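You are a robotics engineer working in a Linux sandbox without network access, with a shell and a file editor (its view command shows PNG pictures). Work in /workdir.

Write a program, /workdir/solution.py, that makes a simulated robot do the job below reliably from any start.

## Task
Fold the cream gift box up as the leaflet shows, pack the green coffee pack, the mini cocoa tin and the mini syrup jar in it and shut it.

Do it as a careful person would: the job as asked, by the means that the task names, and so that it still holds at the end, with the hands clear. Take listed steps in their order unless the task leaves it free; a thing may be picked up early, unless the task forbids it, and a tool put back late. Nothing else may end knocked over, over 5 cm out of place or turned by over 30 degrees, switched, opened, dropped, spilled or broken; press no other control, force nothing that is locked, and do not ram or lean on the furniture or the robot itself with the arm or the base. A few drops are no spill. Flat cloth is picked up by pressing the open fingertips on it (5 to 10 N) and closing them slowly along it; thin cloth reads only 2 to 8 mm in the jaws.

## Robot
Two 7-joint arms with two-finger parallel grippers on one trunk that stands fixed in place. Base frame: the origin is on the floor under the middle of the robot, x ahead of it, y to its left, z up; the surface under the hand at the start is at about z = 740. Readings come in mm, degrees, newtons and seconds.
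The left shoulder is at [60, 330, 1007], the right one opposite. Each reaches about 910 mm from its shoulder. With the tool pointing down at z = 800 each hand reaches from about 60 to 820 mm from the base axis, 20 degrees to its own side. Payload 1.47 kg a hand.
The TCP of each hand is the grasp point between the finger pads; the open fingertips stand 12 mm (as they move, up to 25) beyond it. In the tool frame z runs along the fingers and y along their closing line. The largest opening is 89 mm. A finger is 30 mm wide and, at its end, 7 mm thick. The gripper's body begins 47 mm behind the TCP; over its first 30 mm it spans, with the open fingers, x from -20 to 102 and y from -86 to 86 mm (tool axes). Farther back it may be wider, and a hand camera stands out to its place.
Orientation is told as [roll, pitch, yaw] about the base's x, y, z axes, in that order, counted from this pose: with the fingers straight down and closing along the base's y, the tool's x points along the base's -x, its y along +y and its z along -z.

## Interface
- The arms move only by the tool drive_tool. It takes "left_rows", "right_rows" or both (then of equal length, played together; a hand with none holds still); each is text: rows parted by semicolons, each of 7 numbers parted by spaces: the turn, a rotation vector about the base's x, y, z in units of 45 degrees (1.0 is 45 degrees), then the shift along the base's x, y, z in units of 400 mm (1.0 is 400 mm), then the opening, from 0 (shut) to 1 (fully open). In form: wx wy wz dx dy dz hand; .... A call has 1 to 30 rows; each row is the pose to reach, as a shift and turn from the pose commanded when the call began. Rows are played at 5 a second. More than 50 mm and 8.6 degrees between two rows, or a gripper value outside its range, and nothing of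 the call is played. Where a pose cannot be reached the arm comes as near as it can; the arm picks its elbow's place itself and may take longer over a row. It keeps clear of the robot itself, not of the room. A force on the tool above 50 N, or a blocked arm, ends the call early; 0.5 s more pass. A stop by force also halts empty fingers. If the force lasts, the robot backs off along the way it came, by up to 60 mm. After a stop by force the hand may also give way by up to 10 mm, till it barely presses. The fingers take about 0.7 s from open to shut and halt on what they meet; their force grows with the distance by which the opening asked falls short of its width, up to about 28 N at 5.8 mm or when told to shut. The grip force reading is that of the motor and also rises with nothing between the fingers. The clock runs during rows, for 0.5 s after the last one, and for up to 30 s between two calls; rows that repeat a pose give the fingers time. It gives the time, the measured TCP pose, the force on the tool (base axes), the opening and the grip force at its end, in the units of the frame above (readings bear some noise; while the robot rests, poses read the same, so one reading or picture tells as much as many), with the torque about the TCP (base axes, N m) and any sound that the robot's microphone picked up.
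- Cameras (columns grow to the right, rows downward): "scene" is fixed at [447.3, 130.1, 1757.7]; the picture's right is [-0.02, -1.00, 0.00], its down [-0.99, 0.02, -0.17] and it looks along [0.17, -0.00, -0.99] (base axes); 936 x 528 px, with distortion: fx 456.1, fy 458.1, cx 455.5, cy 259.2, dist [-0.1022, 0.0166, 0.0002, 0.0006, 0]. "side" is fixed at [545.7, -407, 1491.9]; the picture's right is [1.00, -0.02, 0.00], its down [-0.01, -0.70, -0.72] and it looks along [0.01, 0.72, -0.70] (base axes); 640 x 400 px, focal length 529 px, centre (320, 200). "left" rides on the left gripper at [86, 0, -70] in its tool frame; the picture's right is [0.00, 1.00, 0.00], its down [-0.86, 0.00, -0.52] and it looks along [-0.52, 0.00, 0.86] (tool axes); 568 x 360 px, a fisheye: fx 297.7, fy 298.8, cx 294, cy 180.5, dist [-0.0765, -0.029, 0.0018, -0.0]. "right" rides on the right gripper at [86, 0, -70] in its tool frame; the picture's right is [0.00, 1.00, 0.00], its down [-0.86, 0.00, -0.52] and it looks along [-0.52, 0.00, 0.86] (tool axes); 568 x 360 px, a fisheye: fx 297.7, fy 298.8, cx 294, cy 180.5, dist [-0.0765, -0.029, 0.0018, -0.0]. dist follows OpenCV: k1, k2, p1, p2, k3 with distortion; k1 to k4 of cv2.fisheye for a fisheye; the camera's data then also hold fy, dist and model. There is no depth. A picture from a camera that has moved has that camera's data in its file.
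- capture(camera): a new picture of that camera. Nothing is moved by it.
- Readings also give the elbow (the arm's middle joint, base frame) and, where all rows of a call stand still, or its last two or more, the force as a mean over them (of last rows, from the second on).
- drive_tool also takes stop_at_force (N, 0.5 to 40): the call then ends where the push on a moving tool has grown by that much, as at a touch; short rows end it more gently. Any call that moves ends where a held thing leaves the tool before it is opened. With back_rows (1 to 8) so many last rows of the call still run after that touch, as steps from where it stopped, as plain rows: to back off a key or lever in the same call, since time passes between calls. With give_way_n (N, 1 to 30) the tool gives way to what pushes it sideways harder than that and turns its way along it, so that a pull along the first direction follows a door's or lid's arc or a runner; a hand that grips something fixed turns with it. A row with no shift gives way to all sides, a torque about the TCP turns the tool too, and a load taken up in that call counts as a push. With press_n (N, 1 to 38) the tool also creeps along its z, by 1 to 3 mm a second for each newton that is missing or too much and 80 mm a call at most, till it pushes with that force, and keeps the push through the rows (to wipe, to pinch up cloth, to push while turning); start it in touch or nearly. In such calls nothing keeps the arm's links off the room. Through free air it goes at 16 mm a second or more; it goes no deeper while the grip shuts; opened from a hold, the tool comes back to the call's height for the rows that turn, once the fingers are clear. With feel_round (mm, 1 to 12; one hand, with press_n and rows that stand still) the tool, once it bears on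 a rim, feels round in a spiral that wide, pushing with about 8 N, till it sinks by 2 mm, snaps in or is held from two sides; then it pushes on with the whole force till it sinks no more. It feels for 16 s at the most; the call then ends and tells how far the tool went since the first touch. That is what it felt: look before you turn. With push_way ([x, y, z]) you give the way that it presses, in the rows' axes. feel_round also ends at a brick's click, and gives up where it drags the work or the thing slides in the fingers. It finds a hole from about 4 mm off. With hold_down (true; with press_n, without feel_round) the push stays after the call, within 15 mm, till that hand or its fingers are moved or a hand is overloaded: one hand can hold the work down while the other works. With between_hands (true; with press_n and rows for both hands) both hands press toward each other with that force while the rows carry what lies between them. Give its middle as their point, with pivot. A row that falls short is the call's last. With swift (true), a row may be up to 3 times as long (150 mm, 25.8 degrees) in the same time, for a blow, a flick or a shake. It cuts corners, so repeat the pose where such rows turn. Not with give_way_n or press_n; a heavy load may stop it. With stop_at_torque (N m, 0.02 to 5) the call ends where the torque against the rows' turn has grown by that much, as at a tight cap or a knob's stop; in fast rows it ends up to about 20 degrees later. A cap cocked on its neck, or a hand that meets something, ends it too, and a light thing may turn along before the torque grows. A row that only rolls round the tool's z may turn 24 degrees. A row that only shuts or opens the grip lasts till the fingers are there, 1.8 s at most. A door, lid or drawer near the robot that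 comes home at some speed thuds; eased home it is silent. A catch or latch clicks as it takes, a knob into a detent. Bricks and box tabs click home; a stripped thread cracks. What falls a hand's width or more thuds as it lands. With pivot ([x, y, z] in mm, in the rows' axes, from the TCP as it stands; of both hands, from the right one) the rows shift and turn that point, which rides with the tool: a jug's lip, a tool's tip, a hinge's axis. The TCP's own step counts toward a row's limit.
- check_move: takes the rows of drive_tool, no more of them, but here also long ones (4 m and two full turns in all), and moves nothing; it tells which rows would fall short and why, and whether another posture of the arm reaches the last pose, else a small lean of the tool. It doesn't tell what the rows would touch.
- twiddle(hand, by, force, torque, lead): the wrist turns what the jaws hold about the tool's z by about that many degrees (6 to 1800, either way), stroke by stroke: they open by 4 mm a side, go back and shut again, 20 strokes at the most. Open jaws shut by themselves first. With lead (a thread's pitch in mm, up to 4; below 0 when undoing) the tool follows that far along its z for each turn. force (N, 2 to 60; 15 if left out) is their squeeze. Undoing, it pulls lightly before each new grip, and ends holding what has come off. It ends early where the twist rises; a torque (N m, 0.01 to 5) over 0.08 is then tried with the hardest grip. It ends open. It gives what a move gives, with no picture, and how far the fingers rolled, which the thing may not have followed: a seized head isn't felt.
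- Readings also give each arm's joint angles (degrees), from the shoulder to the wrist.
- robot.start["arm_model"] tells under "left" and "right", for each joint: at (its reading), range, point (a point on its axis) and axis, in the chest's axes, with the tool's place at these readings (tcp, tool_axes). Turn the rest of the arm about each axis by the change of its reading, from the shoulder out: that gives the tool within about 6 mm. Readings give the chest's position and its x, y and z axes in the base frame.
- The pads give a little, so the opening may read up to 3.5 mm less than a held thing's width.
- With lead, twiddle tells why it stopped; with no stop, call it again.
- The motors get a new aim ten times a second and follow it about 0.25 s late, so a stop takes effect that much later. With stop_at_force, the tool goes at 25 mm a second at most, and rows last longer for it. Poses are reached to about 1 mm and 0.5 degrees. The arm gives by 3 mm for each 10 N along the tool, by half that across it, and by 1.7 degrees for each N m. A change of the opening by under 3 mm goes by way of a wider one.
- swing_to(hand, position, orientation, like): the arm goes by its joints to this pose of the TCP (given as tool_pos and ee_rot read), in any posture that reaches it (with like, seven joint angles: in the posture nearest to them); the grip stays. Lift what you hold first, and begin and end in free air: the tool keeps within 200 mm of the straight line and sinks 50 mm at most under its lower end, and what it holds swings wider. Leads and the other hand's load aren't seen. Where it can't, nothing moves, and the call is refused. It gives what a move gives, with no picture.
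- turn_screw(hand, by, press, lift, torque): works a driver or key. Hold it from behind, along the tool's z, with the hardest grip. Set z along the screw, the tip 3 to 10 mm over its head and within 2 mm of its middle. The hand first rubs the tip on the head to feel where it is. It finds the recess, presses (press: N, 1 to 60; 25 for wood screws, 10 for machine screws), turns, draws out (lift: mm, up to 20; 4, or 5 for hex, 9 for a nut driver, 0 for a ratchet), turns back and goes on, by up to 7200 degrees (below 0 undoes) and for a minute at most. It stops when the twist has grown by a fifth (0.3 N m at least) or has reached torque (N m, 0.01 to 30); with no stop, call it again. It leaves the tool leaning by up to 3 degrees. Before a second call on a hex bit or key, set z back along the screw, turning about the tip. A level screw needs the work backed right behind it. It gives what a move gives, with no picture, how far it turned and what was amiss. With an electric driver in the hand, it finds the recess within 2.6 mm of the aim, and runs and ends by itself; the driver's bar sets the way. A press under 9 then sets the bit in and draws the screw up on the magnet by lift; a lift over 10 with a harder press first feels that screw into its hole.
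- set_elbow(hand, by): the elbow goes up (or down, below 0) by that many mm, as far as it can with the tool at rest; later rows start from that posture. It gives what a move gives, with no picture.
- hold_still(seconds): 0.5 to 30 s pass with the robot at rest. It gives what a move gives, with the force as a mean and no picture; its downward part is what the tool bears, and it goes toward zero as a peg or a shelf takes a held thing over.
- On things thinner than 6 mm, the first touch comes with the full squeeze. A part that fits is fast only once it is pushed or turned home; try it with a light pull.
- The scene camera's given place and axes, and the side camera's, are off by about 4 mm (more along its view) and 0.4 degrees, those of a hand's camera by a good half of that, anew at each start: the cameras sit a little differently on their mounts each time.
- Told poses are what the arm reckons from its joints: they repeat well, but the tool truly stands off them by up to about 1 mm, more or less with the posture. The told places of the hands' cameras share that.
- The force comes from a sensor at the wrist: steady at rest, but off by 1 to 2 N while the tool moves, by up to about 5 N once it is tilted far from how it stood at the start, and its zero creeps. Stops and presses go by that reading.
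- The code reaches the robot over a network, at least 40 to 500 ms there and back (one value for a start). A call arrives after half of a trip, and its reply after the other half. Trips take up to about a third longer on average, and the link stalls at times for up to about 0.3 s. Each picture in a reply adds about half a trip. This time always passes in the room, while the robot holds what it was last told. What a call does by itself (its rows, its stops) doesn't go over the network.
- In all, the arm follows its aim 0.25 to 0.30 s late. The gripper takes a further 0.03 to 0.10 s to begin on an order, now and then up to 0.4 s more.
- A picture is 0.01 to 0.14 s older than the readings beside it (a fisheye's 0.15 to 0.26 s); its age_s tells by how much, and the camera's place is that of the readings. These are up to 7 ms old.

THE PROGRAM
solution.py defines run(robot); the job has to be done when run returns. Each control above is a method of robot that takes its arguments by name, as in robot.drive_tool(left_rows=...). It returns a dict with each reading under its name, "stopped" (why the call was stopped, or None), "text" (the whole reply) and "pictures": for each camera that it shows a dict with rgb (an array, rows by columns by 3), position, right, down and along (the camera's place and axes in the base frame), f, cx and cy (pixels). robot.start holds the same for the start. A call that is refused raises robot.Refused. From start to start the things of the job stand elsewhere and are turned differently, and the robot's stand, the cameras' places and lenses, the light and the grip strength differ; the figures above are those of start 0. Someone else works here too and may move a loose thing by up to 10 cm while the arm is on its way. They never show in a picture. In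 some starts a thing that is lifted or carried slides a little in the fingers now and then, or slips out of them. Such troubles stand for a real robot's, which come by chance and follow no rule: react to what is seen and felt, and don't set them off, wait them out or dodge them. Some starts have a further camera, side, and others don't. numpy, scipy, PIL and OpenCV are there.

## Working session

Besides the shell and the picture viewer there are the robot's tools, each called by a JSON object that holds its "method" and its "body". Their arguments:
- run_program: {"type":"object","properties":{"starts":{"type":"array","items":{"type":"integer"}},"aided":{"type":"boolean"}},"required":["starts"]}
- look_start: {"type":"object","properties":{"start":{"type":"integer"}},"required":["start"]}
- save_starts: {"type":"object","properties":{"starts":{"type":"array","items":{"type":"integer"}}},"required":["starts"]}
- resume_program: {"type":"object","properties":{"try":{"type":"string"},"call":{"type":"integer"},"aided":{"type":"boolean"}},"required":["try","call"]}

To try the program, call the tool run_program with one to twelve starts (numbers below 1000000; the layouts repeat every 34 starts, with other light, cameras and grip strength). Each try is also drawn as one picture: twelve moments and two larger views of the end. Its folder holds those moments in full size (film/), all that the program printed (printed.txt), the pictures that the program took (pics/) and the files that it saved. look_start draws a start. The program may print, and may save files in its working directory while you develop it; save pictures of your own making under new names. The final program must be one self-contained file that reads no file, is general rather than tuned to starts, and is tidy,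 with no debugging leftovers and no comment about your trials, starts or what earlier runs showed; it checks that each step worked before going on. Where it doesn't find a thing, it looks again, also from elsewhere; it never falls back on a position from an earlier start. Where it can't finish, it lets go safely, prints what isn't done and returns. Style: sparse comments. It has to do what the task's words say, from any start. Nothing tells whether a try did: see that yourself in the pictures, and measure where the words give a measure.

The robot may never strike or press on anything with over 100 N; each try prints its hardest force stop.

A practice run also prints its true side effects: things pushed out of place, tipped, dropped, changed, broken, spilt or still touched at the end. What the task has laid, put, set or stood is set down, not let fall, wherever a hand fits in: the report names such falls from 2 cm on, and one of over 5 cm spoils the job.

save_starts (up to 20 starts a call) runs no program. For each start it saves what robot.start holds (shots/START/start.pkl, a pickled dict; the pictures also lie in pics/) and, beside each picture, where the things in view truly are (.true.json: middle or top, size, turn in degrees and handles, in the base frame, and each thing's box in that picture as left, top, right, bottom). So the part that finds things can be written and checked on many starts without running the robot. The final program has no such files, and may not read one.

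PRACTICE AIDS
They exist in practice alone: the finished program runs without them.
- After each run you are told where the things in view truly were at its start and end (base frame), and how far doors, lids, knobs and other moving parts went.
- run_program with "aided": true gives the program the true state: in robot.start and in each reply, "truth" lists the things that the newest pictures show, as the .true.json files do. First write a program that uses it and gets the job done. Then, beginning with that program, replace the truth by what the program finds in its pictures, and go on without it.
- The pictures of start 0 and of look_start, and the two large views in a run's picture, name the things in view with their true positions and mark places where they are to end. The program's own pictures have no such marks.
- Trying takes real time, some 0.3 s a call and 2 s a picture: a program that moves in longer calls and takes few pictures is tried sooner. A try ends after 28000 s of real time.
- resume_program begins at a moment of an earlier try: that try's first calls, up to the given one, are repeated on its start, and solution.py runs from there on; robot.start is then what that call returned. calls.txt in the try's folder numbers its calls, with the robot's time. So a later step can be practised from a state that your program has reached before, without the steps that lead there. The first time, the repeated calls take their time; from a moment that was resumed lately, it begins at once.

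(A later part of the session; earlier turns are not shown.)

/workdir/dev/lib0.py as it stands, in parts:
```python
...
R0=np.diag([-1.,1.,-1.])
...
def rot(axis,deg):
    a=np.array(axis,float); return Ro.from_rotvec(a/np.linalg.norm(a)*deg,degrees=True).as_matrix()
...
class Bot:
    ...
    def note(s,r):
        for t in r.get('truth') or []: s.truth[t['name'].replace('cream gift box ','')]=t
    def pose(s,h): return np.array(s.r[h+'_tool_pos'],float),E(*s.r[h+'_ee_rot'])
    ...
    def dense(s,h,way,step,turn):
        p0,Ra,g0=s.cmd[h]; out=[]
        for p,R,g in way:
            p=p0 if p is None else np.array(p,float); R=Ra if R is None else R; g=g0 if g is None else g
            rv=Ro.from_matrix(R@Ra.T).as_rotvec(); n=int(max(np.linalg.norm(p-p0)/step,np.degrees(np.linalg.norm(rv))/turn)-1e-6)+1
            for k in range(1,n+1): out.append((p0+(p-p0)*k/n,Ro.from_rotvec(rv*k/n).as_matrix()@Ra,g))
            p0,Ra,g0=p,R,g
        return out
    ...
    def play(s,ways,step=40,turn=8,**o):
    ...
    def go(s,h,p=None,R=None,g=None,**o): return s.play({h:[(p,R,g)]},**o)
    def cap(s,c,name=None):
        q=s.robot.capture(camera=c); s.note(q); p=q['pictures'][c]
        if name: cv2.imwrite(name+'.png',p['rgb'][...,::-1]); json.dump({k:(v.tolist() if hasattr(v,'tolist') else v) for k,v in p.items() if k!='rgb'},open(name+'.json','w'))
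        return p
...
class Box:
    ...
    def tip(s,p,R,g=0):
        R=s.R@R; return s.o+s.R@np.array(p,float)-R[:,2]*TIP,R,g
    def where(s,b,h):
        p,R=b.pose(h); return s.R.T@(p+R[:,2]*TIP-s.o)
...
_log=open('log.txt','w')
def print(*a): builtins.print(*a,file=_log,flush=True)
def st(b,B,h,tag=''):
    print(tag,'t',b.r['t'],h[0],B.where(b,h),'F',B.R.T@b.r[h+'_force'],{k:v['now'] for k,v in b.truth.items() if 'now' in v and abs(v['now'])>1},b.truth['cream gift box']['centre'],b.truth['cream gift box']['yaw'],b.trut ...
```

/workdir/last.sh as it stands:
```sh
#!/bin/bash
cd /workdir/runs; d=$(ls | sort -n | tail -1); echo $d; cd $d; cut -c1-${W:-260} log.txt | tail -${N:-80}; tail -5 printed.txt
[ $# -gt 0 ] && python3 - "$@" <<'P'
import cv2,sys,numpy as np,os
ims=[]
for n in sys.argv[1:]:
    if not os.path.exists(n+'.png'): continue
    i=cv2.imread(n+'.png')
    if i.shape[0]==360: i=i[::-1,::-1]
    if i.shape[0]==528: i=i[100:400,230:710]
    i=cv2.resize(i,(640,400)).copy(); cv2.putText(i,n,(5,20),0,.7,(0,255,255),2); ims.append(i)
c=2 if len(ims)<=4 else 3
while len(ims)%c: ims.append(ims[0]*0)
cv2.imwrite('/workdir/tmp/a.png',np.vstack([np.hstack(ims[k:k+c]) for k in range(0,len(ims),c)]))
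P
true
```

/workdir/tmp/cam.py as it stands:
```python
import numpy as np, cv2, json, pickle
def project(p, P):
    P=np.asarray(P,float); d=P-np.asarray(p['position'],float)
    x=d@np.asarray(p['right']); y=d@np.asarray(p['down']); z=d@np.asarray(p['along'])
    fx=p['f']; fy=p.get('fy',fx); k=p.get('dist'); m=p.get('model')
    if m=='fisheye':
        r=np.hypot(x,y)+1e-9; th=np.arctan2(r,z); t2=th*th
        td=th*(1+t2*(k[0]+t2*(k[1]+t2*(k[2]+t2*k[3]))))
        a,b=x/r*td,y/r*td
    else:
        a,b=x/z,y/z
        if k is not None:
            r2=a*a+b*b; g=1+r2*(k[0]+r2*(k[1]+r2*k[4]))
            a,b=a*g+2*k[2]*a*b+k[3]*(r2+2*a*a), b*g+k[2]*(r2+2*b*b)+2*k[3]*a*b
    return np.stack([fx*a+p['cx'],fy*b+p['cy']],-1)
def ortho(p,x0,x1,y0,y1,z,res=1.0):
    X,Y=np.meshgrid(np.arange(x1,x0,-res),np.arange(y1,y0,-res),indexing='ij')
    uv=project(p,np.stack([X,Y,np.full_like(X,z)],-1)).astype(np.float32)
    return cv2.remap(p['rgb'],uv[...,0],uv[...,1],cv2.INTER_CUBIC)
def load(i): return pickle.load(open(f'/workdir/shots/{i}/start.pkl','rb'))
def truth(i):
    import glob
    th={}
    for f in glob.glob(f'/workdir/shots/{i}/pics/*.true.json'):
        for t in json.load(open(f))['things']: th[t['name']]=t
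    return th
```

{"method": "run_program", "body": {"starts": [0], "aided": true}}

```text
start 0: the program ran to its end; ended at 80 s after 31 calls; force stops 0; side effects: none; picture: runs/007_start0/film.png
truly, at the start (base frame, mm): cream gift box middle [500.0, 100.0, 741.0], turned -89.0 degrees; green coffee pack middle [675.0, 408.0, 756.0], turned -120.0 degrees; cream gift box inside top [504.0, 100.0, 743.0], turned -89.0 degrees; mini cocoa tin middle [722.0, 264.0, 758.0], turned 23.0 degrees; mini syrup jar middle [490.0, 388.0, 760.0], turned 74.0 degrees; cream gift box right front ear middle [428.0, -14.0, 741.0], turned to -0.0 degrees (shut 90.0, open 0.0); cream gift box right outer wall middle [503.0, -19.0, 741.0], turned to -0.0 degrees (shut 90.0, open 0.0); cream gift box front wall middle [424.0, 98.0, 741.0], turned to 0.0 degrees (shut 90.0, open 0.0); cream gift box right wall top middle [504.0, -48.0, 741.0], turned to -0.0 degrees (shut 90.0, open 0.0); cream gift box right inner wall middle [505.0, -76.0, 741.0], turned to 0.0 degrees (shut 90.0, open 0.0); cream gift box right back ear middle [579.0, -10.0, 741.0], turned to 0.0 degrees (shut 90.0, open 0.0); cream gift box back wall middle [577.0, 102.0, 741.0], turned to -0.0 degrees (shut 90.0, open 0.0); cream gift box left front ear middle [422.0, 210.0, 741.0], turned to -0.0 degrees (shut 90.0, open 0.0); cream gift box left outer wall middle [497.0, 219.0, 741.0], turned to -0.0 degrees (shut 90.0, open 0.0); cream gift box right lid wing middle [656.0, 3.0, 741.0], turned to 0.0 degrees (shut 90.0, open 0.0); cream gift box lid middle [653.0, 104.0, 741.0], turned to -0.0 degrees (shut 90.0, open 0.0)
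truly, at the end (base frame, mm): cream gift box middle [514.0, 100.0, 741.0], turned -89.0 degrees; green coffee pack middle [675.0, 408.0, 756.0], turned -120.0 degrees; cream gift box inside top [518.0, 100.0, 743.0], turned -89.0 degrees; mini cocoa tin middle [722.0, 264.0, 758.0], turned 23.0 degrees; mini syrup jar middle [490.0, 388.0, 760.0], turned 74.0 degrees; cream gift box front wall middle [437.0, 99.0, 741.0], turned to -0.0 degrees (shut 90.0, open 0.0); cream gift box back wall middle [591.0, 101.0, 742.0], turned to -0.0 degrees (shut 90.0, open 0.0); cream gift box left outer wall middle [513.0, 219.0, 742.0], turned to 0.0 degrees (shut 90.0, open 0.0); cream gift box left front ear middle [437.0, 211.0, 742.0], turned to 0.0 degrees (shut 90.0, open 0.0); cream gift box left back ear middle [588.0, 213.0, 742.0], turned to 0.0 degrees (shut 90.0, open 0.0); cream gift box left wall top middle [512.0, 248.0, 742.0], turned to -0.0 degrees (shut 90.0, open 0.0); cream gift box left inner wall middle [512.0, 276.0, 742.0], turned to -0.0 degrees (shut 90.0, open 0.0); cream gift box lid middle [666.0, 102.0, 741.0], turned to 0.0 degrees (shut 90.0, open 0.0); cream gift box right front ear middle [439.0, -13.0, 742.0], turned to 0.0 degrees (shut 90.0, open 0.0); cream gift box left lid wing middle [666.0, 202.0, 742.0], turned to 0.0 degrees (shut 90.0, open 0.0); cream gift box right outer wall middle [515.0, -19.0, 742.0], turned to 0.0 degrees (shut 90.0, open 0.0)
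truly, parts that move: cream gift box right front ear turns from 90 (shut) to 0 (open) degrees: -0 at the start, -0 to -0 on the way, 0 at the end; cream gift box right outer wall turns from 90 (shut) to 0 (open) degrees: -0 at the start, -0 to -0 on the way, 0 at the end; cream gift box front wall turns from 90 (shut) to 0 (open) degrees: 0 at the start, 0 to 0 on the way, -0 at the end; cream gift box right wall top turns from 90 (shut) to 0 (open) degrees: -0 at the start, -0 to -0 on the way, -0 at the end; cream gift box right inner wall turns from 90 (shut) to 0 (open) degrees: 0 at the start, 0 to 0 on the way, 0 at the end; cream gift box right back ear turns from 90 (shut) to 0 (open) degrees: 0 at the start, 0 to 0 on the way, 0 at the end; cream gift box back wall turns from 90 (shut) to 0 (open) degrees: -0 at the start, -0 to -0 on the way, -0 at the end; cream gift box left front ear turns from 90 (shut) to 0 (open) degrees: -0 at the start, -0 to -0 on the way, 0 at the end
```

```bash
cd /workdir; ./last.sh r1 s1 s2 s3
```

```text
007_start0
   ! stopped in row 12 (left hand): the arm was blocked; the commanded pose {'the left forearm leant on something, up to 22 N': '', 'stops so far': 1}
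   ! stopped in row 10 (left hand): the arm was blocked (forearm on somethi {'the left forearm leant on something, up to 59 N': '', 'hardest press of base, trunk or arm so far': '59 N', 'stops so far': 2}
 t 6.7 left p [528.7, 144.1, 839.7] e [0. 0. 0.] rot [-18.4, -29.3, -54.1] F [-0.9, -0.2, 0.5] gap 0.0
   !  {'the left forearm leant on something, up to 11 N': '', 'hardest press of base, trunk or arm so far': '59 N', 'stops so far': 2}
 t 8.2 left p [528.6, 143.7, 810.0] e [0. 0. 0.] rot [-18.4, -29.3, -54.2] F [-0.8, -0.2, 0.3] gap 0.0
   !  {'the left forearm leant on something, up to 41 N': '', 'hardest press of base, trunk or arm so far': '59 N', 'stops so far': 2}
   !  {'the left forearm leant on something, up to 40 N': '', 'hardest press of base, trunk or arm so far': '59 N', 'stops so far': 2}
 t 12.2 r [-119.9   30.3    1. ] F [-0.  -0.6  0.1] {} [500.0, 100.0, 741.0] -89.0 0
   !  {'the left forearm leant on something, up to 40 N': '', 'hardest press of base, trunk or arm so far': '59 N', 'stops so far': 2}
 t 13.8 r [-108.4   30.7    1. ] F [-0.1 -0.2  0.2] {} [509.0, 100.0, 741.0] -89.0 0
   !  {'the left forearm leant on something, up to 40 N': '', 'hardest press of base, trunk or arm so far': '59 N', 'stops so far': 2}
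 t 14.8 r [-103.3   30.2    3.3] F [-0.3  0.1  0. ] {} [514.0, 100.0, 742.0] -89.0 0
   !  {'the left forearm leant on something, up to 40 N': '', 'hardest press of base, trunk or arm so far': '59 N', 'stops so far': 2}
 t 15.8 r [-98.8  30.    4.9] F [-0.2  0.2  0. ] {} [514.0, 100.0, 741.0] -89.0 0
   !  {'the left forearm leant on something, up to 41 N': '', 'hardest press of base, trunk or arm so far': '59 N', 'stops so far': 2}
 t 17.8 r [-125.6   30.2    5. ] F [0.2 0.1 0.2] {} [514.0, 100.0, 741.0] -89.0 0
   !  {'the left forearm leant on something, up to 41 N': '', 'hardest press of base, trunk or arm so far': '59 N', 'stops so far': 2}
 t 19.3 r [-125.4   30.6    9.5] F [-0.5  0.7  0.3] {} [514.0, 100.0, 741.0] -89.0 0
   !  {'the left forearm leant on something, up to 38 N': '', 'hardest press of base, trunk or arm so far': '59 N', 'stops so far': 2}
 t 21.5 r [-110.7   30.2    9.7] F [0.2 0.1 0.1] {} [514.0, 100.0, 741.0] -89.0 0
   !  {'the left forearm leant on something, up to 37 N': '', 'hardest press of base, trunk or arm so far': '59 N', 'stops so far': 2}
 t 23.3 r [-100.4   30.8   12.1] F [-0.4  0.   0.1] {} [514.0, 100.0, 741.0] -89.0 0
   !  {'the left forearm leant on something, up to 38 N': '', 'hardest press of base, trunk or arm so far': '59 N', 'stops so far': 2}
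 t 25.1 r [-89.9  30.7  15.1] F [-0.1  0.   0.6] {} [514.0, 100.0, 741.0] -89.0 0
   !  {'the left forearm leant on something, up to 37 N': '', 'hardest press of base, trunk or arm so far': '59 N', 'stops so far': 2}
 t 26.9 r [-80.2  30.5  20.4] F [-0.1 -0.1  0.1] {} [514.0, 100.0, 741.0] -89.0 0
   !  {'the left forearm leant on something, up to 38 N': '', 'hardest press of base, trunk or arm so far': '59 N', 'stops so far': 2}
 t 28.7 r [-70.2  30.6  24.9] F [-0.  -0.4 -0.2] {} [514.0, 100.0, 741.0] -89.0 0
   !  {'the left forearm leant on something, up to 38 N': '', 'hardest press of base, trunk or arm so far': '59 N', 'stops so far': 2}
 t 29.9 r [-65.2  30.7  25.2] F [-0.1  0.   0.3] {} [514.0, 100.0, 741.0] -89.0 0
   !  {'the left forearm leant on something, up to 38 N': '', 'hardest press of base, trunk or arm so far': '59 N', 'stops so far': 2}
 t 31.9 r [-100.6   30.5   25. ] F [ 0.1 -0.   0.5] {} [514.0, 100.0, 741.0] -89.0 0
 t 42.5 r [-100.4   30.4   24.8] F [0.1 0.2 0.1] {} [514.0, 100.0, 741.0] -89.0 0
   !  {'the left forearm leant on something, up to 37 N': '', 'hardest press of base, trunk or arm so far': '59 N', 'stops so far': 2}
 t 44.9 r [-59.9  30.6  24.6] F [-0.2 -0.3  0.1] {} [514.0, 100.0, 741.0] -89.0 0
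   !  {'the left forearm leant on something, up to 39 N': '', 'hardest press of base, trunk or arm so far': '59 N', 'stops so far': 2}
 t 46.2 r [-99.7  29.9  25.4] F [-0.1  0.  -0.3] {} [514.0, 100.0, 741.0] -89.0 0
   !  {'the left forearm leant on something, up to 37 N': '', 'hardest press of base, trunk or arm so far': '59 N', 'stops so far': 2}
 t 48.6 r [-55.1  30.3  24.6] F [-0.4  0.1  0. ] {} [514.0, 100.0, 741.0] -89.0 0
   !  {'the left forearm leant on something, up to 39 N': '', 'hardest press of base, trunk or arm so far': '59 N', 'stops so far': 2}
 t 50.2 r [-99.9  29.8  24.8] F [-0.3  0.   0.6] {} [514.0, 100.0, 741.0] -89.0 0
   !  {'the left forearm leant on something, up to 37 N': '', 'hardest press of base, trunk or arm so far': '59 N', 'stops so far': 2}
 t 52.8 r [-50.   30.7  24.9] F [-0.2 -0.2  0.5] {} [514.0, 100.0, 741.0] -89.0 0
   !  {'the left forearm leant on something, up to 39 N': '', 'hardest press of base, trunk or arm so far': '59 N', 'stops so far': 2}
 t 54.4 r [-99.7  30.2  25.2] F [ 0.1 -0.   0.1] {} [514.0, 100.0, 741.0] -89.0 0
   !  {'the left forearm leant on something, up to 38 N': '', 'hardest press of base, trunk or arm so far': '59 N', 'stops so far': 2}
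 t 57.2 r [-45.   29.9  25.4] F [-0.3  0.1  0.3] {} [514.0, 100.0, 741.0] -89.0 0
   !  {'the left forearm leant on something, up to 38 N': '', 'hardest press of base, trunk or arm so far': '59 N', 'stops so far': 2}
 t 59.0 r [-100.2   29.7   24.6] F [ 0.1 -0.1  0.1] {} [514.0, 100.0, 741.0] -89.0 0
 t 79.6 r [-99.9  29.9  24.5] F [-0.2  0.   0.2] {} [514.0, 100.0, 741.0] -89.0 0
 t 79.6 r [-99.9  29.9  24.5] F [-0.2  0.   0.2] {} [514.0, 100.0, 741.0] -89.0 0
```

View /workdir/runs/007_start0/film/06_45s.png

```text
The path /workdir/runs/007_start0/film/06_45s.png does not exist. Please provide a valid path.
```

```bash
cd /workdir; ls runs/007_start0/film; cat > tmp/kin.py <<'E'
import numpy as np, pickle
from scipy.spatial.transform import Rotation as Ro
np.set_printoptions(precision=1,suppress=True,linewidth=200)
def fk(m,q,chest=np.array([0,0,1007.])):
    R=np.eye(3); t=np.zeros(3); pts=[]; axs=[]
    for a,p,q0,qq in zip(m['axis'],m['point'],m['at'],q):
        a=np.array(a); a=a/np.linalg.norm(a); p=np.array(p); pts.append(R@p+t+chest); axs.append(R@a)
        Q=Ro.from_rotvec(a*np.radians(qq-q0)).as_matrix()
        t=R@(p-Q@p)+t; R=R@Q
    return R@m['tcp']+t+chest, R@np.array(m['tool_axes']).T, np.array(pts), np.array(axs)
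if __name__=='__main__':
    for i in (0,1,2,3,7,16):
        s=pickle.load(open(f'/workdir/shots/{i}/start.pkl','rb'))
        for h in ('left','right'):
            m=s['arm_model'][h]; print(i,h,m['at'],s[h+'_elbow'])
    for h in ('left','right'):
        m=s['arm_model'][h]
        for x in fk(m,[0]*7): print(np.round(x,2))
E
python3 tmp/kin.py; grep -A3 left_joint runs/004_start0/printed.txt | head
```

```text
00_0s.png
01_7s.png
02_12s.png
03_18s.png
04_23s.png
05_29s.png
06_29s.png
07_43s.png
08_49s.png
09_54s.png
10_80s.png
11_80s.png
0 left [-66.89, -62.67, 31.98, 135.38, 28.77, 101.67, 135.32] [-8.9, 97.9, 1181.2]
0 right [36.18, 12.6, 6.88, 90.8, -1.54, 76.71, -136.75] [148.9, -256.8, 1281.8]
1 left [-73.97, -23.43, 47.89, 112.52, 17.3, 83.94, 149.58] [74.1, 238.2, 1290.0]
1 right [36.5, 13.83, 7.44, 90.21, -1.82, 76.06, -135.79] [153.1, -253.1, 1279.1]
2 left [-74.73, -30.79, 48.13, 115.18, 22.44, 86.83, 147.73] [65.9, 204.0, 1277.0]
2 right [9.98, 14.47, 27.72, 93.74, -6.91, 73.54, -141.17] [172.0, -285.0, 1279.2]
3 left [-34.51, -6.69, 21.11, 119.09, 2.6, 67.17, 165.57] [82.8, 323.1, 1304.1]
3 right [28.71, 10.36, 12.62, 99.76, -2.39, 70.11, -138.04] [145.1, -270.1, 1285.8]
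7 left [-67.21, -11.02, 53.35, 118.91, 9.53, 68.02, 161.91] [89.0, 290.1, 1301.1]
7 right [26.46, 7.1, 12.97, 90.62, -1.7, 82.3, -140.43] [133.0, -281.0, 1290.9]
16 left [-46.57, -38.95, 15.08, 133.03, 9.45, 85.0, 144.33] [-30.0, 215.1, 1267.1]
16 right [38.19, 14.27, 5.93, 88.6, -1.53, 77.17, -135.64] [153.0, -250.2, 1277.9]
[ -41.   330.  1889.3]
[[-1.  0.  0.]
 [-0. -1.  0.]
 [ 0.  0.  1.]]
[[  60.   330.  1007. ]
 [  60.   330.  1007. ]
 [  60.   329.9 1300. ]
 [ 112.5  330.  1300. ]
 [  35.   330.  1642.5]
 [  35.   330.  1642.5]
 [ -41.   330.  1739.5]]
[[ 0.  0. -1.]
 [ 0.  1.  0.]
 [-0.  0. -1.]
 [-0.  1.  0.]
 [-0. -0. -1.]
 [-0.  1. -0.]
 [-0. -0. -1.]]
[ -41.  -330.  1889.3]
[[-1.  0.  0.]
 [-0. -1.  0.]
 [ 0.  0.  1.]]
[[  60.  -330.  1007. ]
 [  60.  -330.  1007. ]
 [  60.  -330.  1300. ]
 [ 112.5 -330.  1300. ]
 [  35.  -330.  1642.5]
 [  35.  -330.  1642.5]
 [ -41.  -330.  1739.5]]
[[ 0.  0.  1.]
 [-0.  1.  0.]
 [-0.  0.  1.]
 [ 0.  1. -0.]
 [ 0. -0.  1.]
 [ 0.  1. -0.]
 [ 0.  0.  1.]]
left_joint angles: [-89.8, -54.8, 110.4, 117.4, 63.7, 58.9, 166.8]
left_elbow: [108.0, 79.9, 1161.1]
right_tool_pos: [450.5, -171.6, 1000.0]
right_ee_rot: [-0.2, 0.1, -0.2]
```

View /workdir/runs/007_start0/film/06_29s.png

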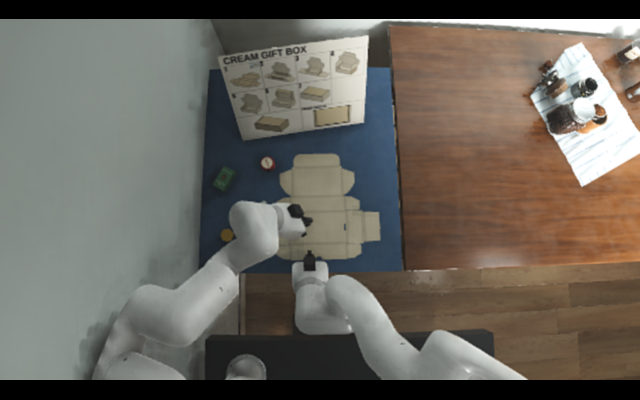

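```bash
cd /workdir; cat dev/lib0.py - > solution.py <<'E'
import pickle
def run(robot):
    b=Bot(robot); D=[]
    def rec(tag): D.append((tag,{k:v for k,v in b.r.items() if k not in('pictures','truth','arm_model')}))
    rec('start')
    def mv(ways,tag,n=3):
        d={h:b.dense(h,[w],30,6) for h,w in ways.items()}; N=max(map(len,d.values()))
        for i in range(0,N,n):
            b.play({h:(v[i:i+n] or [v[-1]]) for h,v in d.items()}); rec(tag)
    mv({'left':([500,250,900],R0,0),'right':([450,-50,900],R0,0)},'a')
    for i in range(3): b.play({'left':[(None,None,None)]*10,'right':[(None,None,None)]*10}); rec('still')
    mv({'left':([500,250,900],rot(X,-35)@R0,0),'right':([450,-50,900],rot(X,35)@R0,0)},'tilt')
    mv({'left':([500,250,900],rot(X,-35)@rot(Z,-90)@R0,0),'right':([450,-50,900],rot(X,35)@rot(Z,90)@R0,0)},'yaw')
    mv({'left':([600,250,850],rot(Y,-30)@rot(Z,-90)@R0,0),'right':([550,-50,850],rot(Y,-30)@rot(Z,90)@R0,0)},'fw')
    mv({'left':([500,250,900],R0,0),'right':([450,-50,900],R0,0)},'back')
    for h in('left','right'):
      for by in (60,-120,60):
        b.r=robot.set_elbow(hand=h,by=by); rec('elbow%d'%by); print(b.r['text'][-300:])
        b.play({h:[(None,None,None)]*10}); rec('still')
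        p=b.cmd[h][0]
        b.play({h:[(p+[60,0,0],None,None),(p,None,None)]},step=10); rec('there and back')
    pickle.dump(D,open('D.pkl','wb'))
    print(robot.check_move(left_rows='0 0 0 0 -0.7 0 0;0 0 0 0 -1 0 0'))
    print(robot.check_move(left_rows='0 0 0 0 0 0.1 0'))
E
```

```text
(no output)
```

{"method": "run_program", "body": {"starts": [20]}}

```text
start 20: the program ran to its end; ended at 72 s after 42 calls; force stops 0; side effects: none; picture: runs/008_start20/film.png
truly, at the start (base frame, mm): cream gift box middle [489.0, 233.0, 741.0], turned -70.0 degrees; green coffee pack middle [724.0, 505.0, 756.0], turned -91.0 degrees; cream gift box inside top [493.0, 234.0, 743.0], turned -70.0 degrees; mini cocoa tin middle [449.0, 559.0, 758.0], turned -128.0 degrees; mini syrup jar middle [541.0, 556.0, 760.0], turned -9.0 degrees; cream gift box right front ear middle [457.0, 101.0, 741.0], turned to -0.0 degrees (shut 90.0, open 0.0); cream gift box right inner wall middle [550.0, 68.0, 741.0], turned to 0.0 degrees (shut 90.0, open 0.0); cream gift box right wall top middle [540.0, 94.0, 741.0], turned to -0.0 degrees (shut 90.0, open 0.0); cream gift box right outer wall middle [530.0, 121.0, 741.0], turned to -0.0 degrees (shut 90.0, open 0.0); cream gift box right back ear middle [599.0, 153.0, 741.0], turned to 0.0 degrees (shut 90.0, open 0.0); cream gift box front wall middle [417.0, 206.0, 741.0], turned to 0.0 degrees (shut 90.0, open 0.0); cream gift box left inner wall middle [429.0, 398.0, 741.0], turned to 0.0 degrees (shut 90.0, open 0.0); cream gift box left wall top middle [439.0, 372.0, 741.0], turned to -0.0 degrees (shut 90.0, open 0.0); cream gift box left outer wall middle [449.0, 344.0, 741.0], turned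 to -0.0 degrees (shut 90.0, open 0.0); cream gift box left front ear middle [380.0, 312.0, 741.0], turned to -0.0 degrees (shut 90.0, open 0.0); cream gift box left back ear middle [522.0, 364.0, 741.0], turned to 0.0 degrees (shut 90.0, open 0.0)
truly, at the end (base frame, mm): cream gift box middle [489.0, 233.0, 741.0], turned -70.0 degrees; green coffee pack middle [724.0, 505.0, 756.0], turned -91.0 degrees; cream gift box inside top [493.0, 234.0, 743.0], turned -70.0 degrees; mini cocoa tin middle [449.0, 559.0, 758.0], turned -128.0 degrees; mini syrup jar middle [541.0, 556.0, 760.0], turned -9.0 degrees; cream gift box back wall middle [562.0, 259.0, 741.0], turned to -0.0 degrees (shut 90.0, open 0.0); cream gift box front wall middle [417.0, 206.0, 741.0], turned to 0.0 degrees (shut 90.0, open 0.0); cream gift box left outer wall middle [449.0, 344.0, 741.0], turned to -0.0 degrees (shut 90.0, open 0.0); cream gift box left back ear middle [522.0, 364.0, 741.0], turned to 0.0 degrees (shut 90.0, open 0.0); cream gift box lid middle [633.0, 285.0, 741.0], turned to -0.0 degrees (shut 90.0, open 0.0); cream gift box right outer wall middle [530.0, 121.0, 741.0], turned to -0.0 degrees (shut 90.0, open 0.0); cream gift box right back ear middle [599.0, 153.0, 741.0], turned to 0.0 degrees (shut 90.0, open 0.0); cream gift box left wall top middle [439.0, 372.0, 741.0], turned to -0.0 degrees (shut 90.0, open 0.0); cream gift box left front ear middle [380.0, 312.0, 741.0], turned to -0.0 degrees (shut 90.0, open 0.0); cream gift box right front ear middle [457.0, 101.0, 741.0], turned to -0.0 degrees (shut 90.0, open 0.0); cream gift box right inner wall middle [550.0, 68.0, 741.0], turned to 0.0 degrees (shut 90.0, open 0.0)
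truly, parts that move: cream gift box right front ear turns from 90 (shut) to 0 (open) degrees: -0 at the start, -0 to -0 on the way, -0 at the end; cream gift box right inner wall turns from 90 (shut) to 0 (open) degrees: 0 at the start, 0 to 0 on the way, 0 at the end; cream gift box right wall top turns from 90 (shut) to 0 (open) degrees: -0 at the start, -0 to -0 on the way, -0 at the end; cream gift box right outer wall turns from 90 (shut) to 0 (open) degrees: -0 at the start, -0 to -0 on the way, -0 at the end; cream gift box right back ear turns from 90 (shut) to 0 (open) degrees: 0 at the start, 0 to 0 on the way, 0 at the end; cream gift box front wall turns from 90 (shut) to 0 (open) degrees: 0 at the start, 0 to 0 on the way, 0 at the end; cream gift box left inner wall turns from 90 (shut) to 0 (open) degrees: 0 at the start, 0 to 0 on the way, 0 at the end; cream gift box left wall top turns from 90 (shut) to 0 (open) degrees: -0 at the start, -0 to -0 on the way, -0 at the end
```

```bash
cd /workdir; W=900 N=4 ./last.sh; cat > tmp/an.py <<'E'
from kin import *
import glob,sys
D=pickle.load(open(sorted(glob.glob('/workdir/runs/*/D.pkl'))[-1],'rb'))
s=pickle.load(open('/workdir/shots/20/start.pkl','rb'))
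def swivel(m,q):
    p,R,P,A=fk(m,q); n=P[4]-P[0]; n/=np.linalg.norm(n); e=P[3]-P[0]; up=np.array([0,0,1.]); up=up-n*(up@n); up/=np.linalg.norm(up)
    return np.degrees(np.arctan2(e@np.cross(up,n),e@up))
for h in ('left','right'):
    m=s['arm_model'][h]; q0=None
    for tag,r in D:
        q=np.array(r[h+'_joint angles']); p,R,P,A=fk(m,q)
        nul=0
        if q0 is not None:
            p,R,P,A=fk(m,(q+q0)/2); J=np.vstack([np.cross(A,p-P).T/300,A.T]); n=np.linalg.svd(J)[2][-1]; nul=n@(q-q0)*np.sign(n[0])
            if np.abs(q-q0).max()<.3: continue
        print(h[0],tag,q,np.array(r[h+'_elbow']).round(),'sw %.0f null %.1f'%(swivel(m,q),nul)); q0=q
E
cd tmp; python3 an.py
```

```text
008_start20
chest position: [0.1, 0.1, 1007.2]
chest axes: [[1.0, 0.0, 0.0], [0.0, 1.0, 0.0], [0.0, 0.0, 1.0]]
{'stopped': None, 'text': 'left hand would fall short: row 1, 2 (row 1: joint 7 at its end (1 is at the shoulder); short by 277.0 mm and 0.0 degrees; no clear posture reaches the last pose from here)', 'left hand would fall short': 'row 1, 2 (row 1: joint 7 at its end (1 is at the shoulder); short by 277.0 mm and 0.0 degrees; no clear posture reaches the last pose from here)', 'pictures': {}}
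{'stopped': None, 'text': 'every row is in reach', 'every row is in reach': '', 'pictures': {}}
l start [-62.5 -24.4  24.2 119.5   9.8  83.1 138.6] [  43.  251. 1294.] sw -15 null 0.0
l a [-58.2 -26.4  31.3 126.9  13.8  76.7 147.2] [  36.  239. 1289.] sw -19 null 0.6
l a [-54.8 -24.4  40.4 130.8  16.7  69.3 156.9] [  39.  241. 1290.] sw -20 null 0.4
l a [-53.9 -17.   52.1 131.1  15.5  60.6 169.3] [  61.  261. 1297.] sw -15 null 0.4
l a [-83.6 -15.7  90.7 127.3  19.6  54.3 175.4] [ 103.  245. 1289.] sw -17 null -29.6
l tilt [-90.9 -12.1  91.3 128.3  36.1  57.1 158.8] [ 113.  268. 1293.] sw -13 null -16.5
l tilt [-112.6  -12.5  104.8  127.5   52.    67.   142.7] [ 136.  279. 1290.] sw -13 null 4.4
l yaw [-114.3  -11.9  106.6  127.3   51.5   66.8  125.1] [ 137.  282. 1291.] sw -12 null 1.4
l yaw [-116.5  -10.1  109.5  127.6   49.9   65.2  108.2] [ 135.  291. 1292.] sw -10 null -1.3
l yaw [-118.1   -9.1  111.4  128.    49.2   64.4   90.5] [ 134.  296. 1293.] sw -9 null 0.1
l yaw [-119.9   -8.7  113.3  127.9   49.    64.2   72.6] [ 134.  298. 1294.] sw -8 null 0.0
l yaw [-120.1   -8.6  113.4  128.    49.    64.1   66.7] [ 134.  298. 1294.] sw -8 null 0.6
l fw [-117.1   -7.6  113.2  129.    47.    57.1   67.6] [ 130.  299. 1295.] sw -7 null 0.1
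l fw [-114.7   -7.3  113.3  130.1   45.6   50.6   67.4] [ 128.  298. 1295.] sw -7 null 0.1
l fw [-112.5   -8.7  114.1  130.9   45.4   43.4   66.7] [ 129.  288. 1293.] sw -8 null 0.1
l back [-102.2   -2.5  107.3  134.5   31.3   35.8   95.7] [ 115.  313. 1299.] sw -2 null 0.5
l back [-101.2    3.2  108.3  135.8   12.2   34.2  128.3] [ 109.  340. 1300.] sw 3 null 1.1
l back [-104.1    4.1  112.7  134.6    2.2   38.1  154.2] [ 107.  343. 1301.] sw 4 null 1.2
l back [-104.4    2.   114.2  131.4    0.    44.8  173.6] [ 109.  331. 1301.] sw 2 null 0.9
l back [-133.9    0.8  143.6  131.1    1.5   45.5  175.4] [ 109.  324. 1301.] sw 0 null -41.6
l there and back [-128.3    0.9  138.1  131.1    1.3   45.5  175.6] [ 109.  325. 1301.] sw 1 null 7.9
l there and back [-127.2    1.   136.9  131.2    1.2   45.5  175.6] [ 109.  325. 1301.] sw 1 null 1.6
l there and back [-127.8    0.9  137.4  131.1    1.4   45.5  175.4] [ 109.  325. 1301.] sw 1 null -0.8
r start [  30.6    9.9   10.8   92.    -1.9   78.3 -138.3] [ 142. -270. 1287.] sw -2 null 0.0
r a [  28.5    6.5   10.1  108.2   -1.3   65.6 -140.9] [ 130. -282. 1292.] sw -1 null -0.5
r a [  26.7    6.5    9.2  120.7   -1.4   53.1 -143.3] [ 132. -284. 1292.] sw -1 null -0.4
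r tilt [  22.2    1.5    8.5  130.    22.7   41.7 -165.7] [ 112. -300. 1299.] sw -0 null -0.0
r tilt [ -63.1   43.1   90.2  137.8  -23.2   28.9 -139.5] [ 197. -485. 1221.] sw -44 null -129.3
r yaw [ -62.7   47.5   90.   137.   -30.5   30.7 -152.5] [ 206. -498. 1205.] sw -49 null 0.7
r yaw [ -62.4   55.3   90.5  135.7  -41.7   35.3 -162.8] [ 218. -519. 1174.] sw -56 null 7.7
r yaw [ -61.7   66.7   92.3  134.2  -55.    43.2 -172. ] [ 234. -541. 1125.] sw -68 null 13.9
r yaw [ -51.4  117.7  110.4  131.4  -89.7   89.  -175.5] [ 266. -509.  887.] sw -123 null 77.9
r fw [ -49.5  117.9  111.6  131.2  -92.3   91.5 -175.4] [ 271. -502.  887.] sw -124 null 3.4
r fw [ -47.   117.6  112.9  130.7  -95.    94.6 -175.3] [ 279. -494.  889.] sw -124 null 3.7
r fw [ -50.2  107.3  107.7  130.1  -90.4   85.7 -175.5] [ 281. -516.  935.] sw -113 null -15.6
r back [ -49.5   94.4  105.5  129.8  -86.6   82.2 -154.6] [ 289. -520.  998.] sw -100 null -11.8
r back [ -45.4   88.9  106.3  127.1  -84.4   87.  -135.6] [ 301. -503. 1027.] sw -95 null 0.4
r back [ -41.1   83.7  106.   122.7  -80.3   91.2 -118.5] [ 312. -482. 1054.] sw -91 null -0.4
r back [ -36.2   79.3  104.8  116.8  -75.    96.1 -102.4] [ 320. -458. 1075.] sw -87 null 0.4
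r back [-34.7  77.8 104.  114.8 -73.   97.3 -97.2] [ 322. -450. 1081.] sw -86 null -0.3
r elbow60 [ -37.5   65.3   98.1  115.6  -64.4   86.3 -100.8] [ 300. -449. 1136.] sw -71 null -20.2
r there and back [ -37.7   64.6   97.8  115.7  -63.9   85.6 -101.1] [ 299. -449. 1139.] sw -70 null -1.2
r elbow-120 [-30.9  90.  110.7 114.2 -81.2 108.7 -95.1] [ 337. -438. 1025.] sw -100 null 41.6
r elbow60 [-34.5  78.1 104.2 114.6 -73.2  97.7 -97.2] [ 323. -449. 1080.] sw -86 null -19.7
r there and back [-34.9  77.9 104.1 114.9 -73.1  97.3 -97.3] [ 322. -450. 1081.] sw -86 null -0.5
```

```bash
cd /workdir
cat >> dev/lib0.py <<'E'
def skew(a): return np.array([[0,-a[2],a[1]],[a[2],0,-a[0]],[-a[1],a[0],0]])
class Arm:
    def __init__(s,m):
        s.a=np.array(m['axis'],float); s.a/=np.linalg.norm(s.a,axis=1)[:,None]; s.p=np.array(m['point'])+[0,0,1007.]; s.q0=np.array(m['at'])
        s.t=np.array(m['tcp'])+[0,0,1007.]; s.R=Ro.from_matrix(np.array(m['tool_axes']).T).as_matrix(); s.lim=np.array(m['range']); s.K=[skew(a) for a in s.a]
    def fk(s,q):
        R=np.eye(3); t=np.zeros(3); P=[]; A=[]
        for a,p,K,d in zip(s.a,s.p,s.K,np.radians(q-s.q0)):
            P.append(R@p+t); A.append(R@a); Q=np.eye(3)+np.sin(d)*K+(1-np.cos(d))*K@K; t=R@(p-Q@p)+t; R=R@Q
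        return R@s.t+t,R@s.R,np.array(P),np.array(A)
    def ik(s,q,p,R,n=30):
        q=np.array(q,float)
        for i in range(n):
            t,Q,P,A=s.fk(q); e=np.r_[(p-t)/300,Ro.from_matrix(R@Q.T).as_rotvec()]
            if np.abs(e).max()<3e-4: break
            J=np.vstack([np.cross(A,t-P).T/300,A.T]); d=J.T@np.linalg.solve(J@J.T+1e-4*np.eye(6),e); q+=np.degrees(d*min(1,.3/np.abs(d).max()))
        return q,np.abs(e).max()*300
    def posture(s,p,R):
        w=p-R[:,2]*247-s.p[0]; sg=np.sign(s.a[0,2]); az=np.degrees(np.arctan2(w[1],w[0])); ca=np.degrees(np.arctan2(R[1,0],R[0,0]))
        q=np.array([sg*az,20,0,100,0,60,-sg*((ca-az+180)%360-180)]); t,Q,_,_=s.fk(q); rv=Ro.from_matrix(R@Q.T).as_rotvec()
        for k in np.linspace(.1,1,10): q,e=s.ik(q,t+(p-t)*k,Ro.from_rotvec(rv*k).as_matrix()@Q)
        q[6]=(q[6]+180)%360-180
        return q,e
def swing(b,h,pose):
    p,R,g=pose; A=Arm(b.robot.start['arm_model'][h]) if 'arm_model' in b.robot.start else None
    q,e=A.posture(p,R)
    if abs(g-b.cmd[h][2])>.01: b.go(h,g=g)
    b.r=b.robot.swing_to(hand=h,position=[float(v) for v in p],orientation=[float(v) for v in Ro.from_matrix(R@R0.T).as_euler('xyz',degrees=True)],like=[float(v) for v in q]); b.note(b.r)
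    b.cmd[h]=[p,R,g]; print('swing',h,q,np.array(b.r[h+'_joint angles']),b.pose(h)[0]-p,b.r['t'],b.r['stopped'])
def hold(b,B,h,uv,R,n=15,g=0):
    b.play({h:[B.tip([*uv,12],R,g)]})
    b.play({h:[B.tip([*uv,-3],R,g)]},step=2,stop_at_force=4)
    b.play({h:[(None,None,None)]*5},press_n=n,push_way=[0,0,-1],hold_down=True); st(b,B,h,'hold')
E
cat dev/lib0.py - > solution.py <<'E'
def run(robot):
    b=Bot(robot)
    B=Box(500.3,100,1.5)
    RL=rot(X,-30)@rot(Z,-75)@R0; RR=R0
    V=30
    swing(b,'right',B.tip([-125,V-50,150],RR))
    swing(b,'left',B.tip([30,V,100],RL))
    hold(b,B,'left',[30,V],RL,20)
    b.play({'right':[B.tip([-125,V,60],RR),B.tip([-125,V,10],RR)]})
    b.play({'right':[B.tip([-120,V,.5],RR)]},step=3); st(b,B,'right')
    b.play({'right':[(None,None,None)]*5},press_n=5,push_way=list(B.R@X)); st(b,B,'right')
    for dw in [2,2,3,3,4,4,4,4]:
        b.play({'right':[(b.cmd['right'][0]+[0,0,dw],None,None)]},step=1,press_n=5,push_way=list(B.R@X)); st(b,B,'right')
        if b.truth['front wall']['now']>25 or B.where(b,'right')[0]>-100: break
    b.cap('right','r1'); b.cap('side','s1')
    u=-116
    b.play({'right':[B.tip([-125,V,B.where(b,'right')[2]],RR)]},step=5); st(b,B,'right')
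    RR=rot(Y,-30)@R0
    b.play({'right':[B.tip([-125,V,10],RR)]},step=5); st(b,B,'right')
    for uu,w in [(-110,10),(-100,12),(-90,15),(-80,20),(-70,25),(-65,25)]:
        b.play({'right':[B.tip([uu,V,w],RR)]},step=2); st(b,B,'right')
    b.play({'right':[B.tip([-100,V,25],RR)]},step=5);st(b,B,'right')
    b.r=robot.hold_still(seconds=10); b.note(b.r); st(b,B,'right');  b.cap('side','s2')
    for uu in (-60,-55,-50,-45):
        b.play({'right':[B.tip([uu,V,25],RR)]},step=5); st(b,B,'right')
        b.play({'right':[B.tip([-100,V,25],RR)]},step=10); st(b,B,'right')
    b.r=robot.hold_still(seconds=20); b.note(b.r); st(b,B,'right'); b.cap('side','s3');st(b,B,'right')
E
cd tmp; python3 - <<'E'
exec(open('../dev/lib0.py').read().replace("def print(*a)","def _print(*a)"))
import pickle
s=pickle.load(open('/workdir/shots/0/start.pkl','rb'))
B=Box(500.3,100,1.5)
for h,P in (('left',B.tip([30,30,100],rot(X,-30)@rot(Z,-75)@R0)),('right',B.tip([-125,-20,150],R0))):
    A=Arm(s['arm_model'][h]); q,e=A.posture(*P[:2]); print(q,e,A.fk(q)[2][3])
E
```

```text
[  1.1  12.2  11.8 125.   40.9  43.   88.4] 0.0009060047999582821 [ 172.2  317.2 1282.4]
[  52.2   11.6    0.   111.7    0.    56.7 -129.3] 0.027237854168106423 [ 127.5 -243.1 1283.6]
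```

{"method": "run_program", "body": {"starts": [0], "aided": true}}

```text
start 0: the program ran to its end; ended at 87 s after 39 calls; force stops 0; side effects: gift is still touched; picture: runs/009_start0/film.png
truly, at the start (base frame, mm): cream gift box middle [500.0, 100.0, 741.0], turned -89.0 degrees; green coffee pack middle [675.0, 408.0, 756.0], turned -120.0 degrees; cream gift box inside top [504.0, 100.0, 743.0], turned -89.0 degrees; mini cocoa tin middle [722.0, 264.0, 758.0], turned 23.0 degrees; mini syrup jar middle [490.0, 388.0, 760.0], turned 74.0 degrees; cream gift box right front ear middle [428.0, -14.0, 741.0], turned to -0.0 degrees (shut 90.0, open 0.0); cream gift box right outer wall middle [503.0, -19.0, 741.0], turned to -0.0 degrees (shut 90.0, open 0.0); cream gift box front wall middle [424.0, 98.0, 741.0], turned to 0.0 degrees (shut 90.0, open 0.0); cream gift box right wall top middle [504.0, -48.0, 741.0], turned to -0.0 degrees (shut 90.0, open 0.0); cream gift box right inner wall middle [505.0, -76.0, 741.0], turned to 0.0 degrees (shut 90.0, open 0.0); cream gift box right back ear middle [579.0, -10.0, 741.0], turned to 0.0 degrees (shut 90.0, open 0.0); cream gift box back wall middle [577.0, 102.0, 741.0], turned to -0.0 degrees (shut 90.0, open 0.0); cream gift box left front ear middle [422.0, 210.0, 741.0], turned to -0.0 degrees (shut 90.0, open 0.0); cream gift box left outer wall middle [497.0, 219.0, 741.0], turned to -0.0 degrees (shut 90.0, open 0.0); cream gift box right lid wing middle [656.0, 3.0, 741.0], turned to 0.0 degrees (shut 90.0, open 0.0); cream gift box lid middle [653.0, 104.0, 741.0], turned to -0.0 degrees (shut 90.0, open 0.0)
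truly, at the end (base frame, mm): cream gift box middle [505.0, 99.0, 741.0], turned -88.0 degrees; green coffee pack middle [675.0, 408.0, 756.0], turned -120.0 degrees; cream gift box inside top [509.0, 99.0, 743.0], turned -88.0 degrees; mini cocoa tin middle [722.0, 264.0, 758.0], turned 23.0 degrees; mini syrup jar middle [490.0, 388.0, 760.0], turned 74.0 degrees; cream gift box front wall middle [428.0, 97.0, 742.0], turned to 0.4 degrees (shut 90.0, open 0.0); cream gift box back wall middle [582.0, 101.0, 741.0], turned to 0.0 degrees (shut 90.0, open 0.0); cream gift box left outer wall middle [502.0, 218.0, 742.0], turned to 0.1 degrees (shut 90.0, open 0.0); cream gift box left back ear middle [577.0, 213.0, 742.0], turned to 0.1 degrees (shut 90.0, open 0.0); cream gift box left front ear middle [426.0, 209.0, 742.0], turned to 0.0 degrees (shut 90.0, open 0.0); cream gift box left wall top middle [501.0, 247.0, 742.0], turned to -0.0 degrees (shut 90.0, open 0.0); cream gift box lid middle [657.0, 103.0, 742.0], turned to -0.0 degrees (shut 90.0, open 0.0); cream gift box left inner wall middle [500.0, 275.0, 742.0], turned to -0.0 degrees (shut 90.0, open 0.0); cream gift box left lid wing middle [655.0, 203.0, 741.0], turned to 0.0 degrees (shut 90.0, open 0.0); cream gift box right front ear middle [432.0, -15.0, 742.0], turned to -0.0 degrees (shut 90.0, open 0.0); cream gift box right back ear middle [583.0, -11.0, 742.0], turned to 0.0 degrees (shut 90.0, open 0.0)
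truly, parts that move: cream gift box right front ear turns from 90 (shut) to 0 (open) degrees: -0 at the start, -0 to -0 on the way, -0 at the end; cream gift box right outer wall turns from 90 (shut) to 0 (open) degrees: -0 at the start, -0 to -0 on the way, 0 at the end; cream gift box front wall turns from 90 (shut) to 0 (open) degrees: 0 at the start, 0 to 5.6 on the way, 0.4 at the end; cream gift box right wall top turns from 90 (shut) to 0 (open) degrees: -0 at the start, -0 to -0 on the way, -0 at the end; cream gift box right inner wall turns from 90 (shut) to 0 (open) degrees: 0 at the start, 0 to 0 on the way, 0 at the end; cream gift box right back ear turns from 90 (shut) to 0 (open) degrees: 0 at the start, 0 to 0 on the way, 0 at the end; cream gift box back wall turns from 90 (shut) to 0 (open) degrees: -0 at the start, -0 to 0.1 on the way, 0 at the end; cream gift box left front ear turns from 90 (shut) to 0 (open) degrees: -0 at the start, -0 to -0 on the way, 0 at the end
```

```bash
cd /workdir; ./last.sh r1 s1 s2 s3
```

```text
009_start0
swing right [  52.2   11.6    0.   111.7    0.    56.7 -129.3] [  50.2   11.5    2.1  111.8   -0.5   56.7 -128.9] [-0.2 -0.2 -0.2] 3.4 None
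swing left [  1.1  12.2  11.8 125.   40.9  43.   88.4] [  1.4  12.3  11.5 124.9  41.   43.2  88.4] [ 0.1 -0.4  0.4] 7.0 None
   ! stopped in row 2 (left hand): the force on the tool changed by as much {}
hold t 10.9 l [30.6 29.9 12. ] F [-8.5  2.6 20. ] {} [501.0, 100.0, 741.0] -89.0 0
 t 13.9 r [-120.3   29.4    0.7] F [ 0.4 -0.1  0.7] {} [501.0, 100.0, 741.0] -89.0 0
 t 15.5 r [-114.9   30.3    0.6] F [-4.  -1.   1.2] {} [503.0, 99.0, 741.0] -89.0 0
 t 16.5 r [-114.3   29.9    1.2] F [-4.  -0.4 -0.3] {} [503.0, 99.0, 741.0] -89.0 0
 t 17.5 r [-113.9   29.9    2.5] F [-4.5 -0.3 -0.7] {'front wall': 2.1} [504.0, 99.0, 741.0] -89.0 0
 t 18.7 r [-113.5   29.7    4.9] F [-4.4  0.1 -1.5] {'front wall': 4.7} [504.0, 99.0, 741.0] -89.0 0
 t 19.9 r [-113.1   29.5    7.9] F [-3.8  0.1 -1.4] {'front wall': 5.6} [504.0, 99.0, 741.0] -88.0 0
 t 21.3 r [-105.    29.5   14.6] F [-0.  -0.1  0.4] {} [504.0, 99.0, 741.0] -88.0 0
 t 22.7 r [-95.6  30.1  18.9] F [ 0.1 -0.1  0.3] {} [504.0, 99.0, 741.0] -88.0 0
 t 24.7 r [-125.5   30.1   19.2] F [0.2 0.1 0.1] {} [504.0, 99.0, 741.0] -88.0 0
 t 26.9 r [-125.7   30.6   10. ] F [-0.  -0.3  0. ] {} [504.0, 99.0, 741.0] -88.0 0
 t 29.1 r [-110.6   30.3   10.8] F [-0.3 -0.1  0. ] {} [504.0, 99.0, 741.0] -88.0 0
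 t 30.9 r [-100.5   30.    13. ] F [-0.1  0.   0.3] {} [504.0, 99.0, 741.0] -88.0 0
 t 32.7 r [-90.6  30.5  15.5] F [-0.2 -0.1  0.2] {} [504.0, 99.0, 741.0] -88.0 0
 t 34.5 r [-80.8  30.7  20.1] F [-0.1 -0.2 -0.1] {} [504.0, 99.0, 741.0] -88.0 0
 t 36.3 r [-70.6  31.   25.6] F [-0.3  0.   0.1] {} [504.0, 99.0, 741.0] -88.0 0
 t 37.5 r [-65.9  30.6  25.1] F [-0.3 -0.2  0. ] {} [504.0, 99.0, 741.0] -88.0 0
 t 39.5 r [-100.5   30.    25.1] F [0.  0.  0.2] {} [504.0, 99.0, 741.0] -88.0 0
 t 50.1 r [-100.7   30.6   25.4] F [-0.2  0.3  0.2] {} [505.0, 99.0, 741.0] -88.0 0
 t 52.4 r [-60.8  30.9  25.7] F [-0.5 -0.1  0.2] {} [505.0, 99.0, 741.0] -88.0 0
 t 53.9 r [-100.9   30.2   25.5] F [-0.4  0.1  0.1] {} [505.0, 99.0, 741.0] -88.0 0
 t 56.3 r [-55.9  30.7  25.7] F [-0.1 -0.2  0.4] {} [505.0, 99.0, 741.0] -88.0 0
 t 57.9 r [-100.3   30.3   25.8] F [-0.3  0.2  0. ] {} [505.0, 99.0, 741.0] -88.0 0
 t 60.5 r [-50.2  30.1  25.2] F [0.1 0.3 0.2] {} [505.0, 99.0, 741.0] -88.0 0
 t 62.1 r [-101.1   30.4   25.5] F [0.2 0.1 0.5] {} [505.0, 99.0, 741.0] -88.0 0
 t 64.9 r [-45.6  30.6  24.8] F [-0.6  0.1  0.5] {} [505.0, 99.0, 741.0] -88.0 0
 t 66.7 r [-101.1   30.4   24.8] F [-0.3  0.2  0. ] {} [505.0, 99.0, 741.0] -88.0 0
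 t 87.3 r [-101.    30.5   25. ] F [-0.  -0.1  0.1] {} [505.0, 99.0, 741.0] -88.0 0
 t 87.3 r [-101.    30.5   25. ] F [-0.  -0.1  0.1] {} [505.0, 99.0, 741.0] -88.0 0
```

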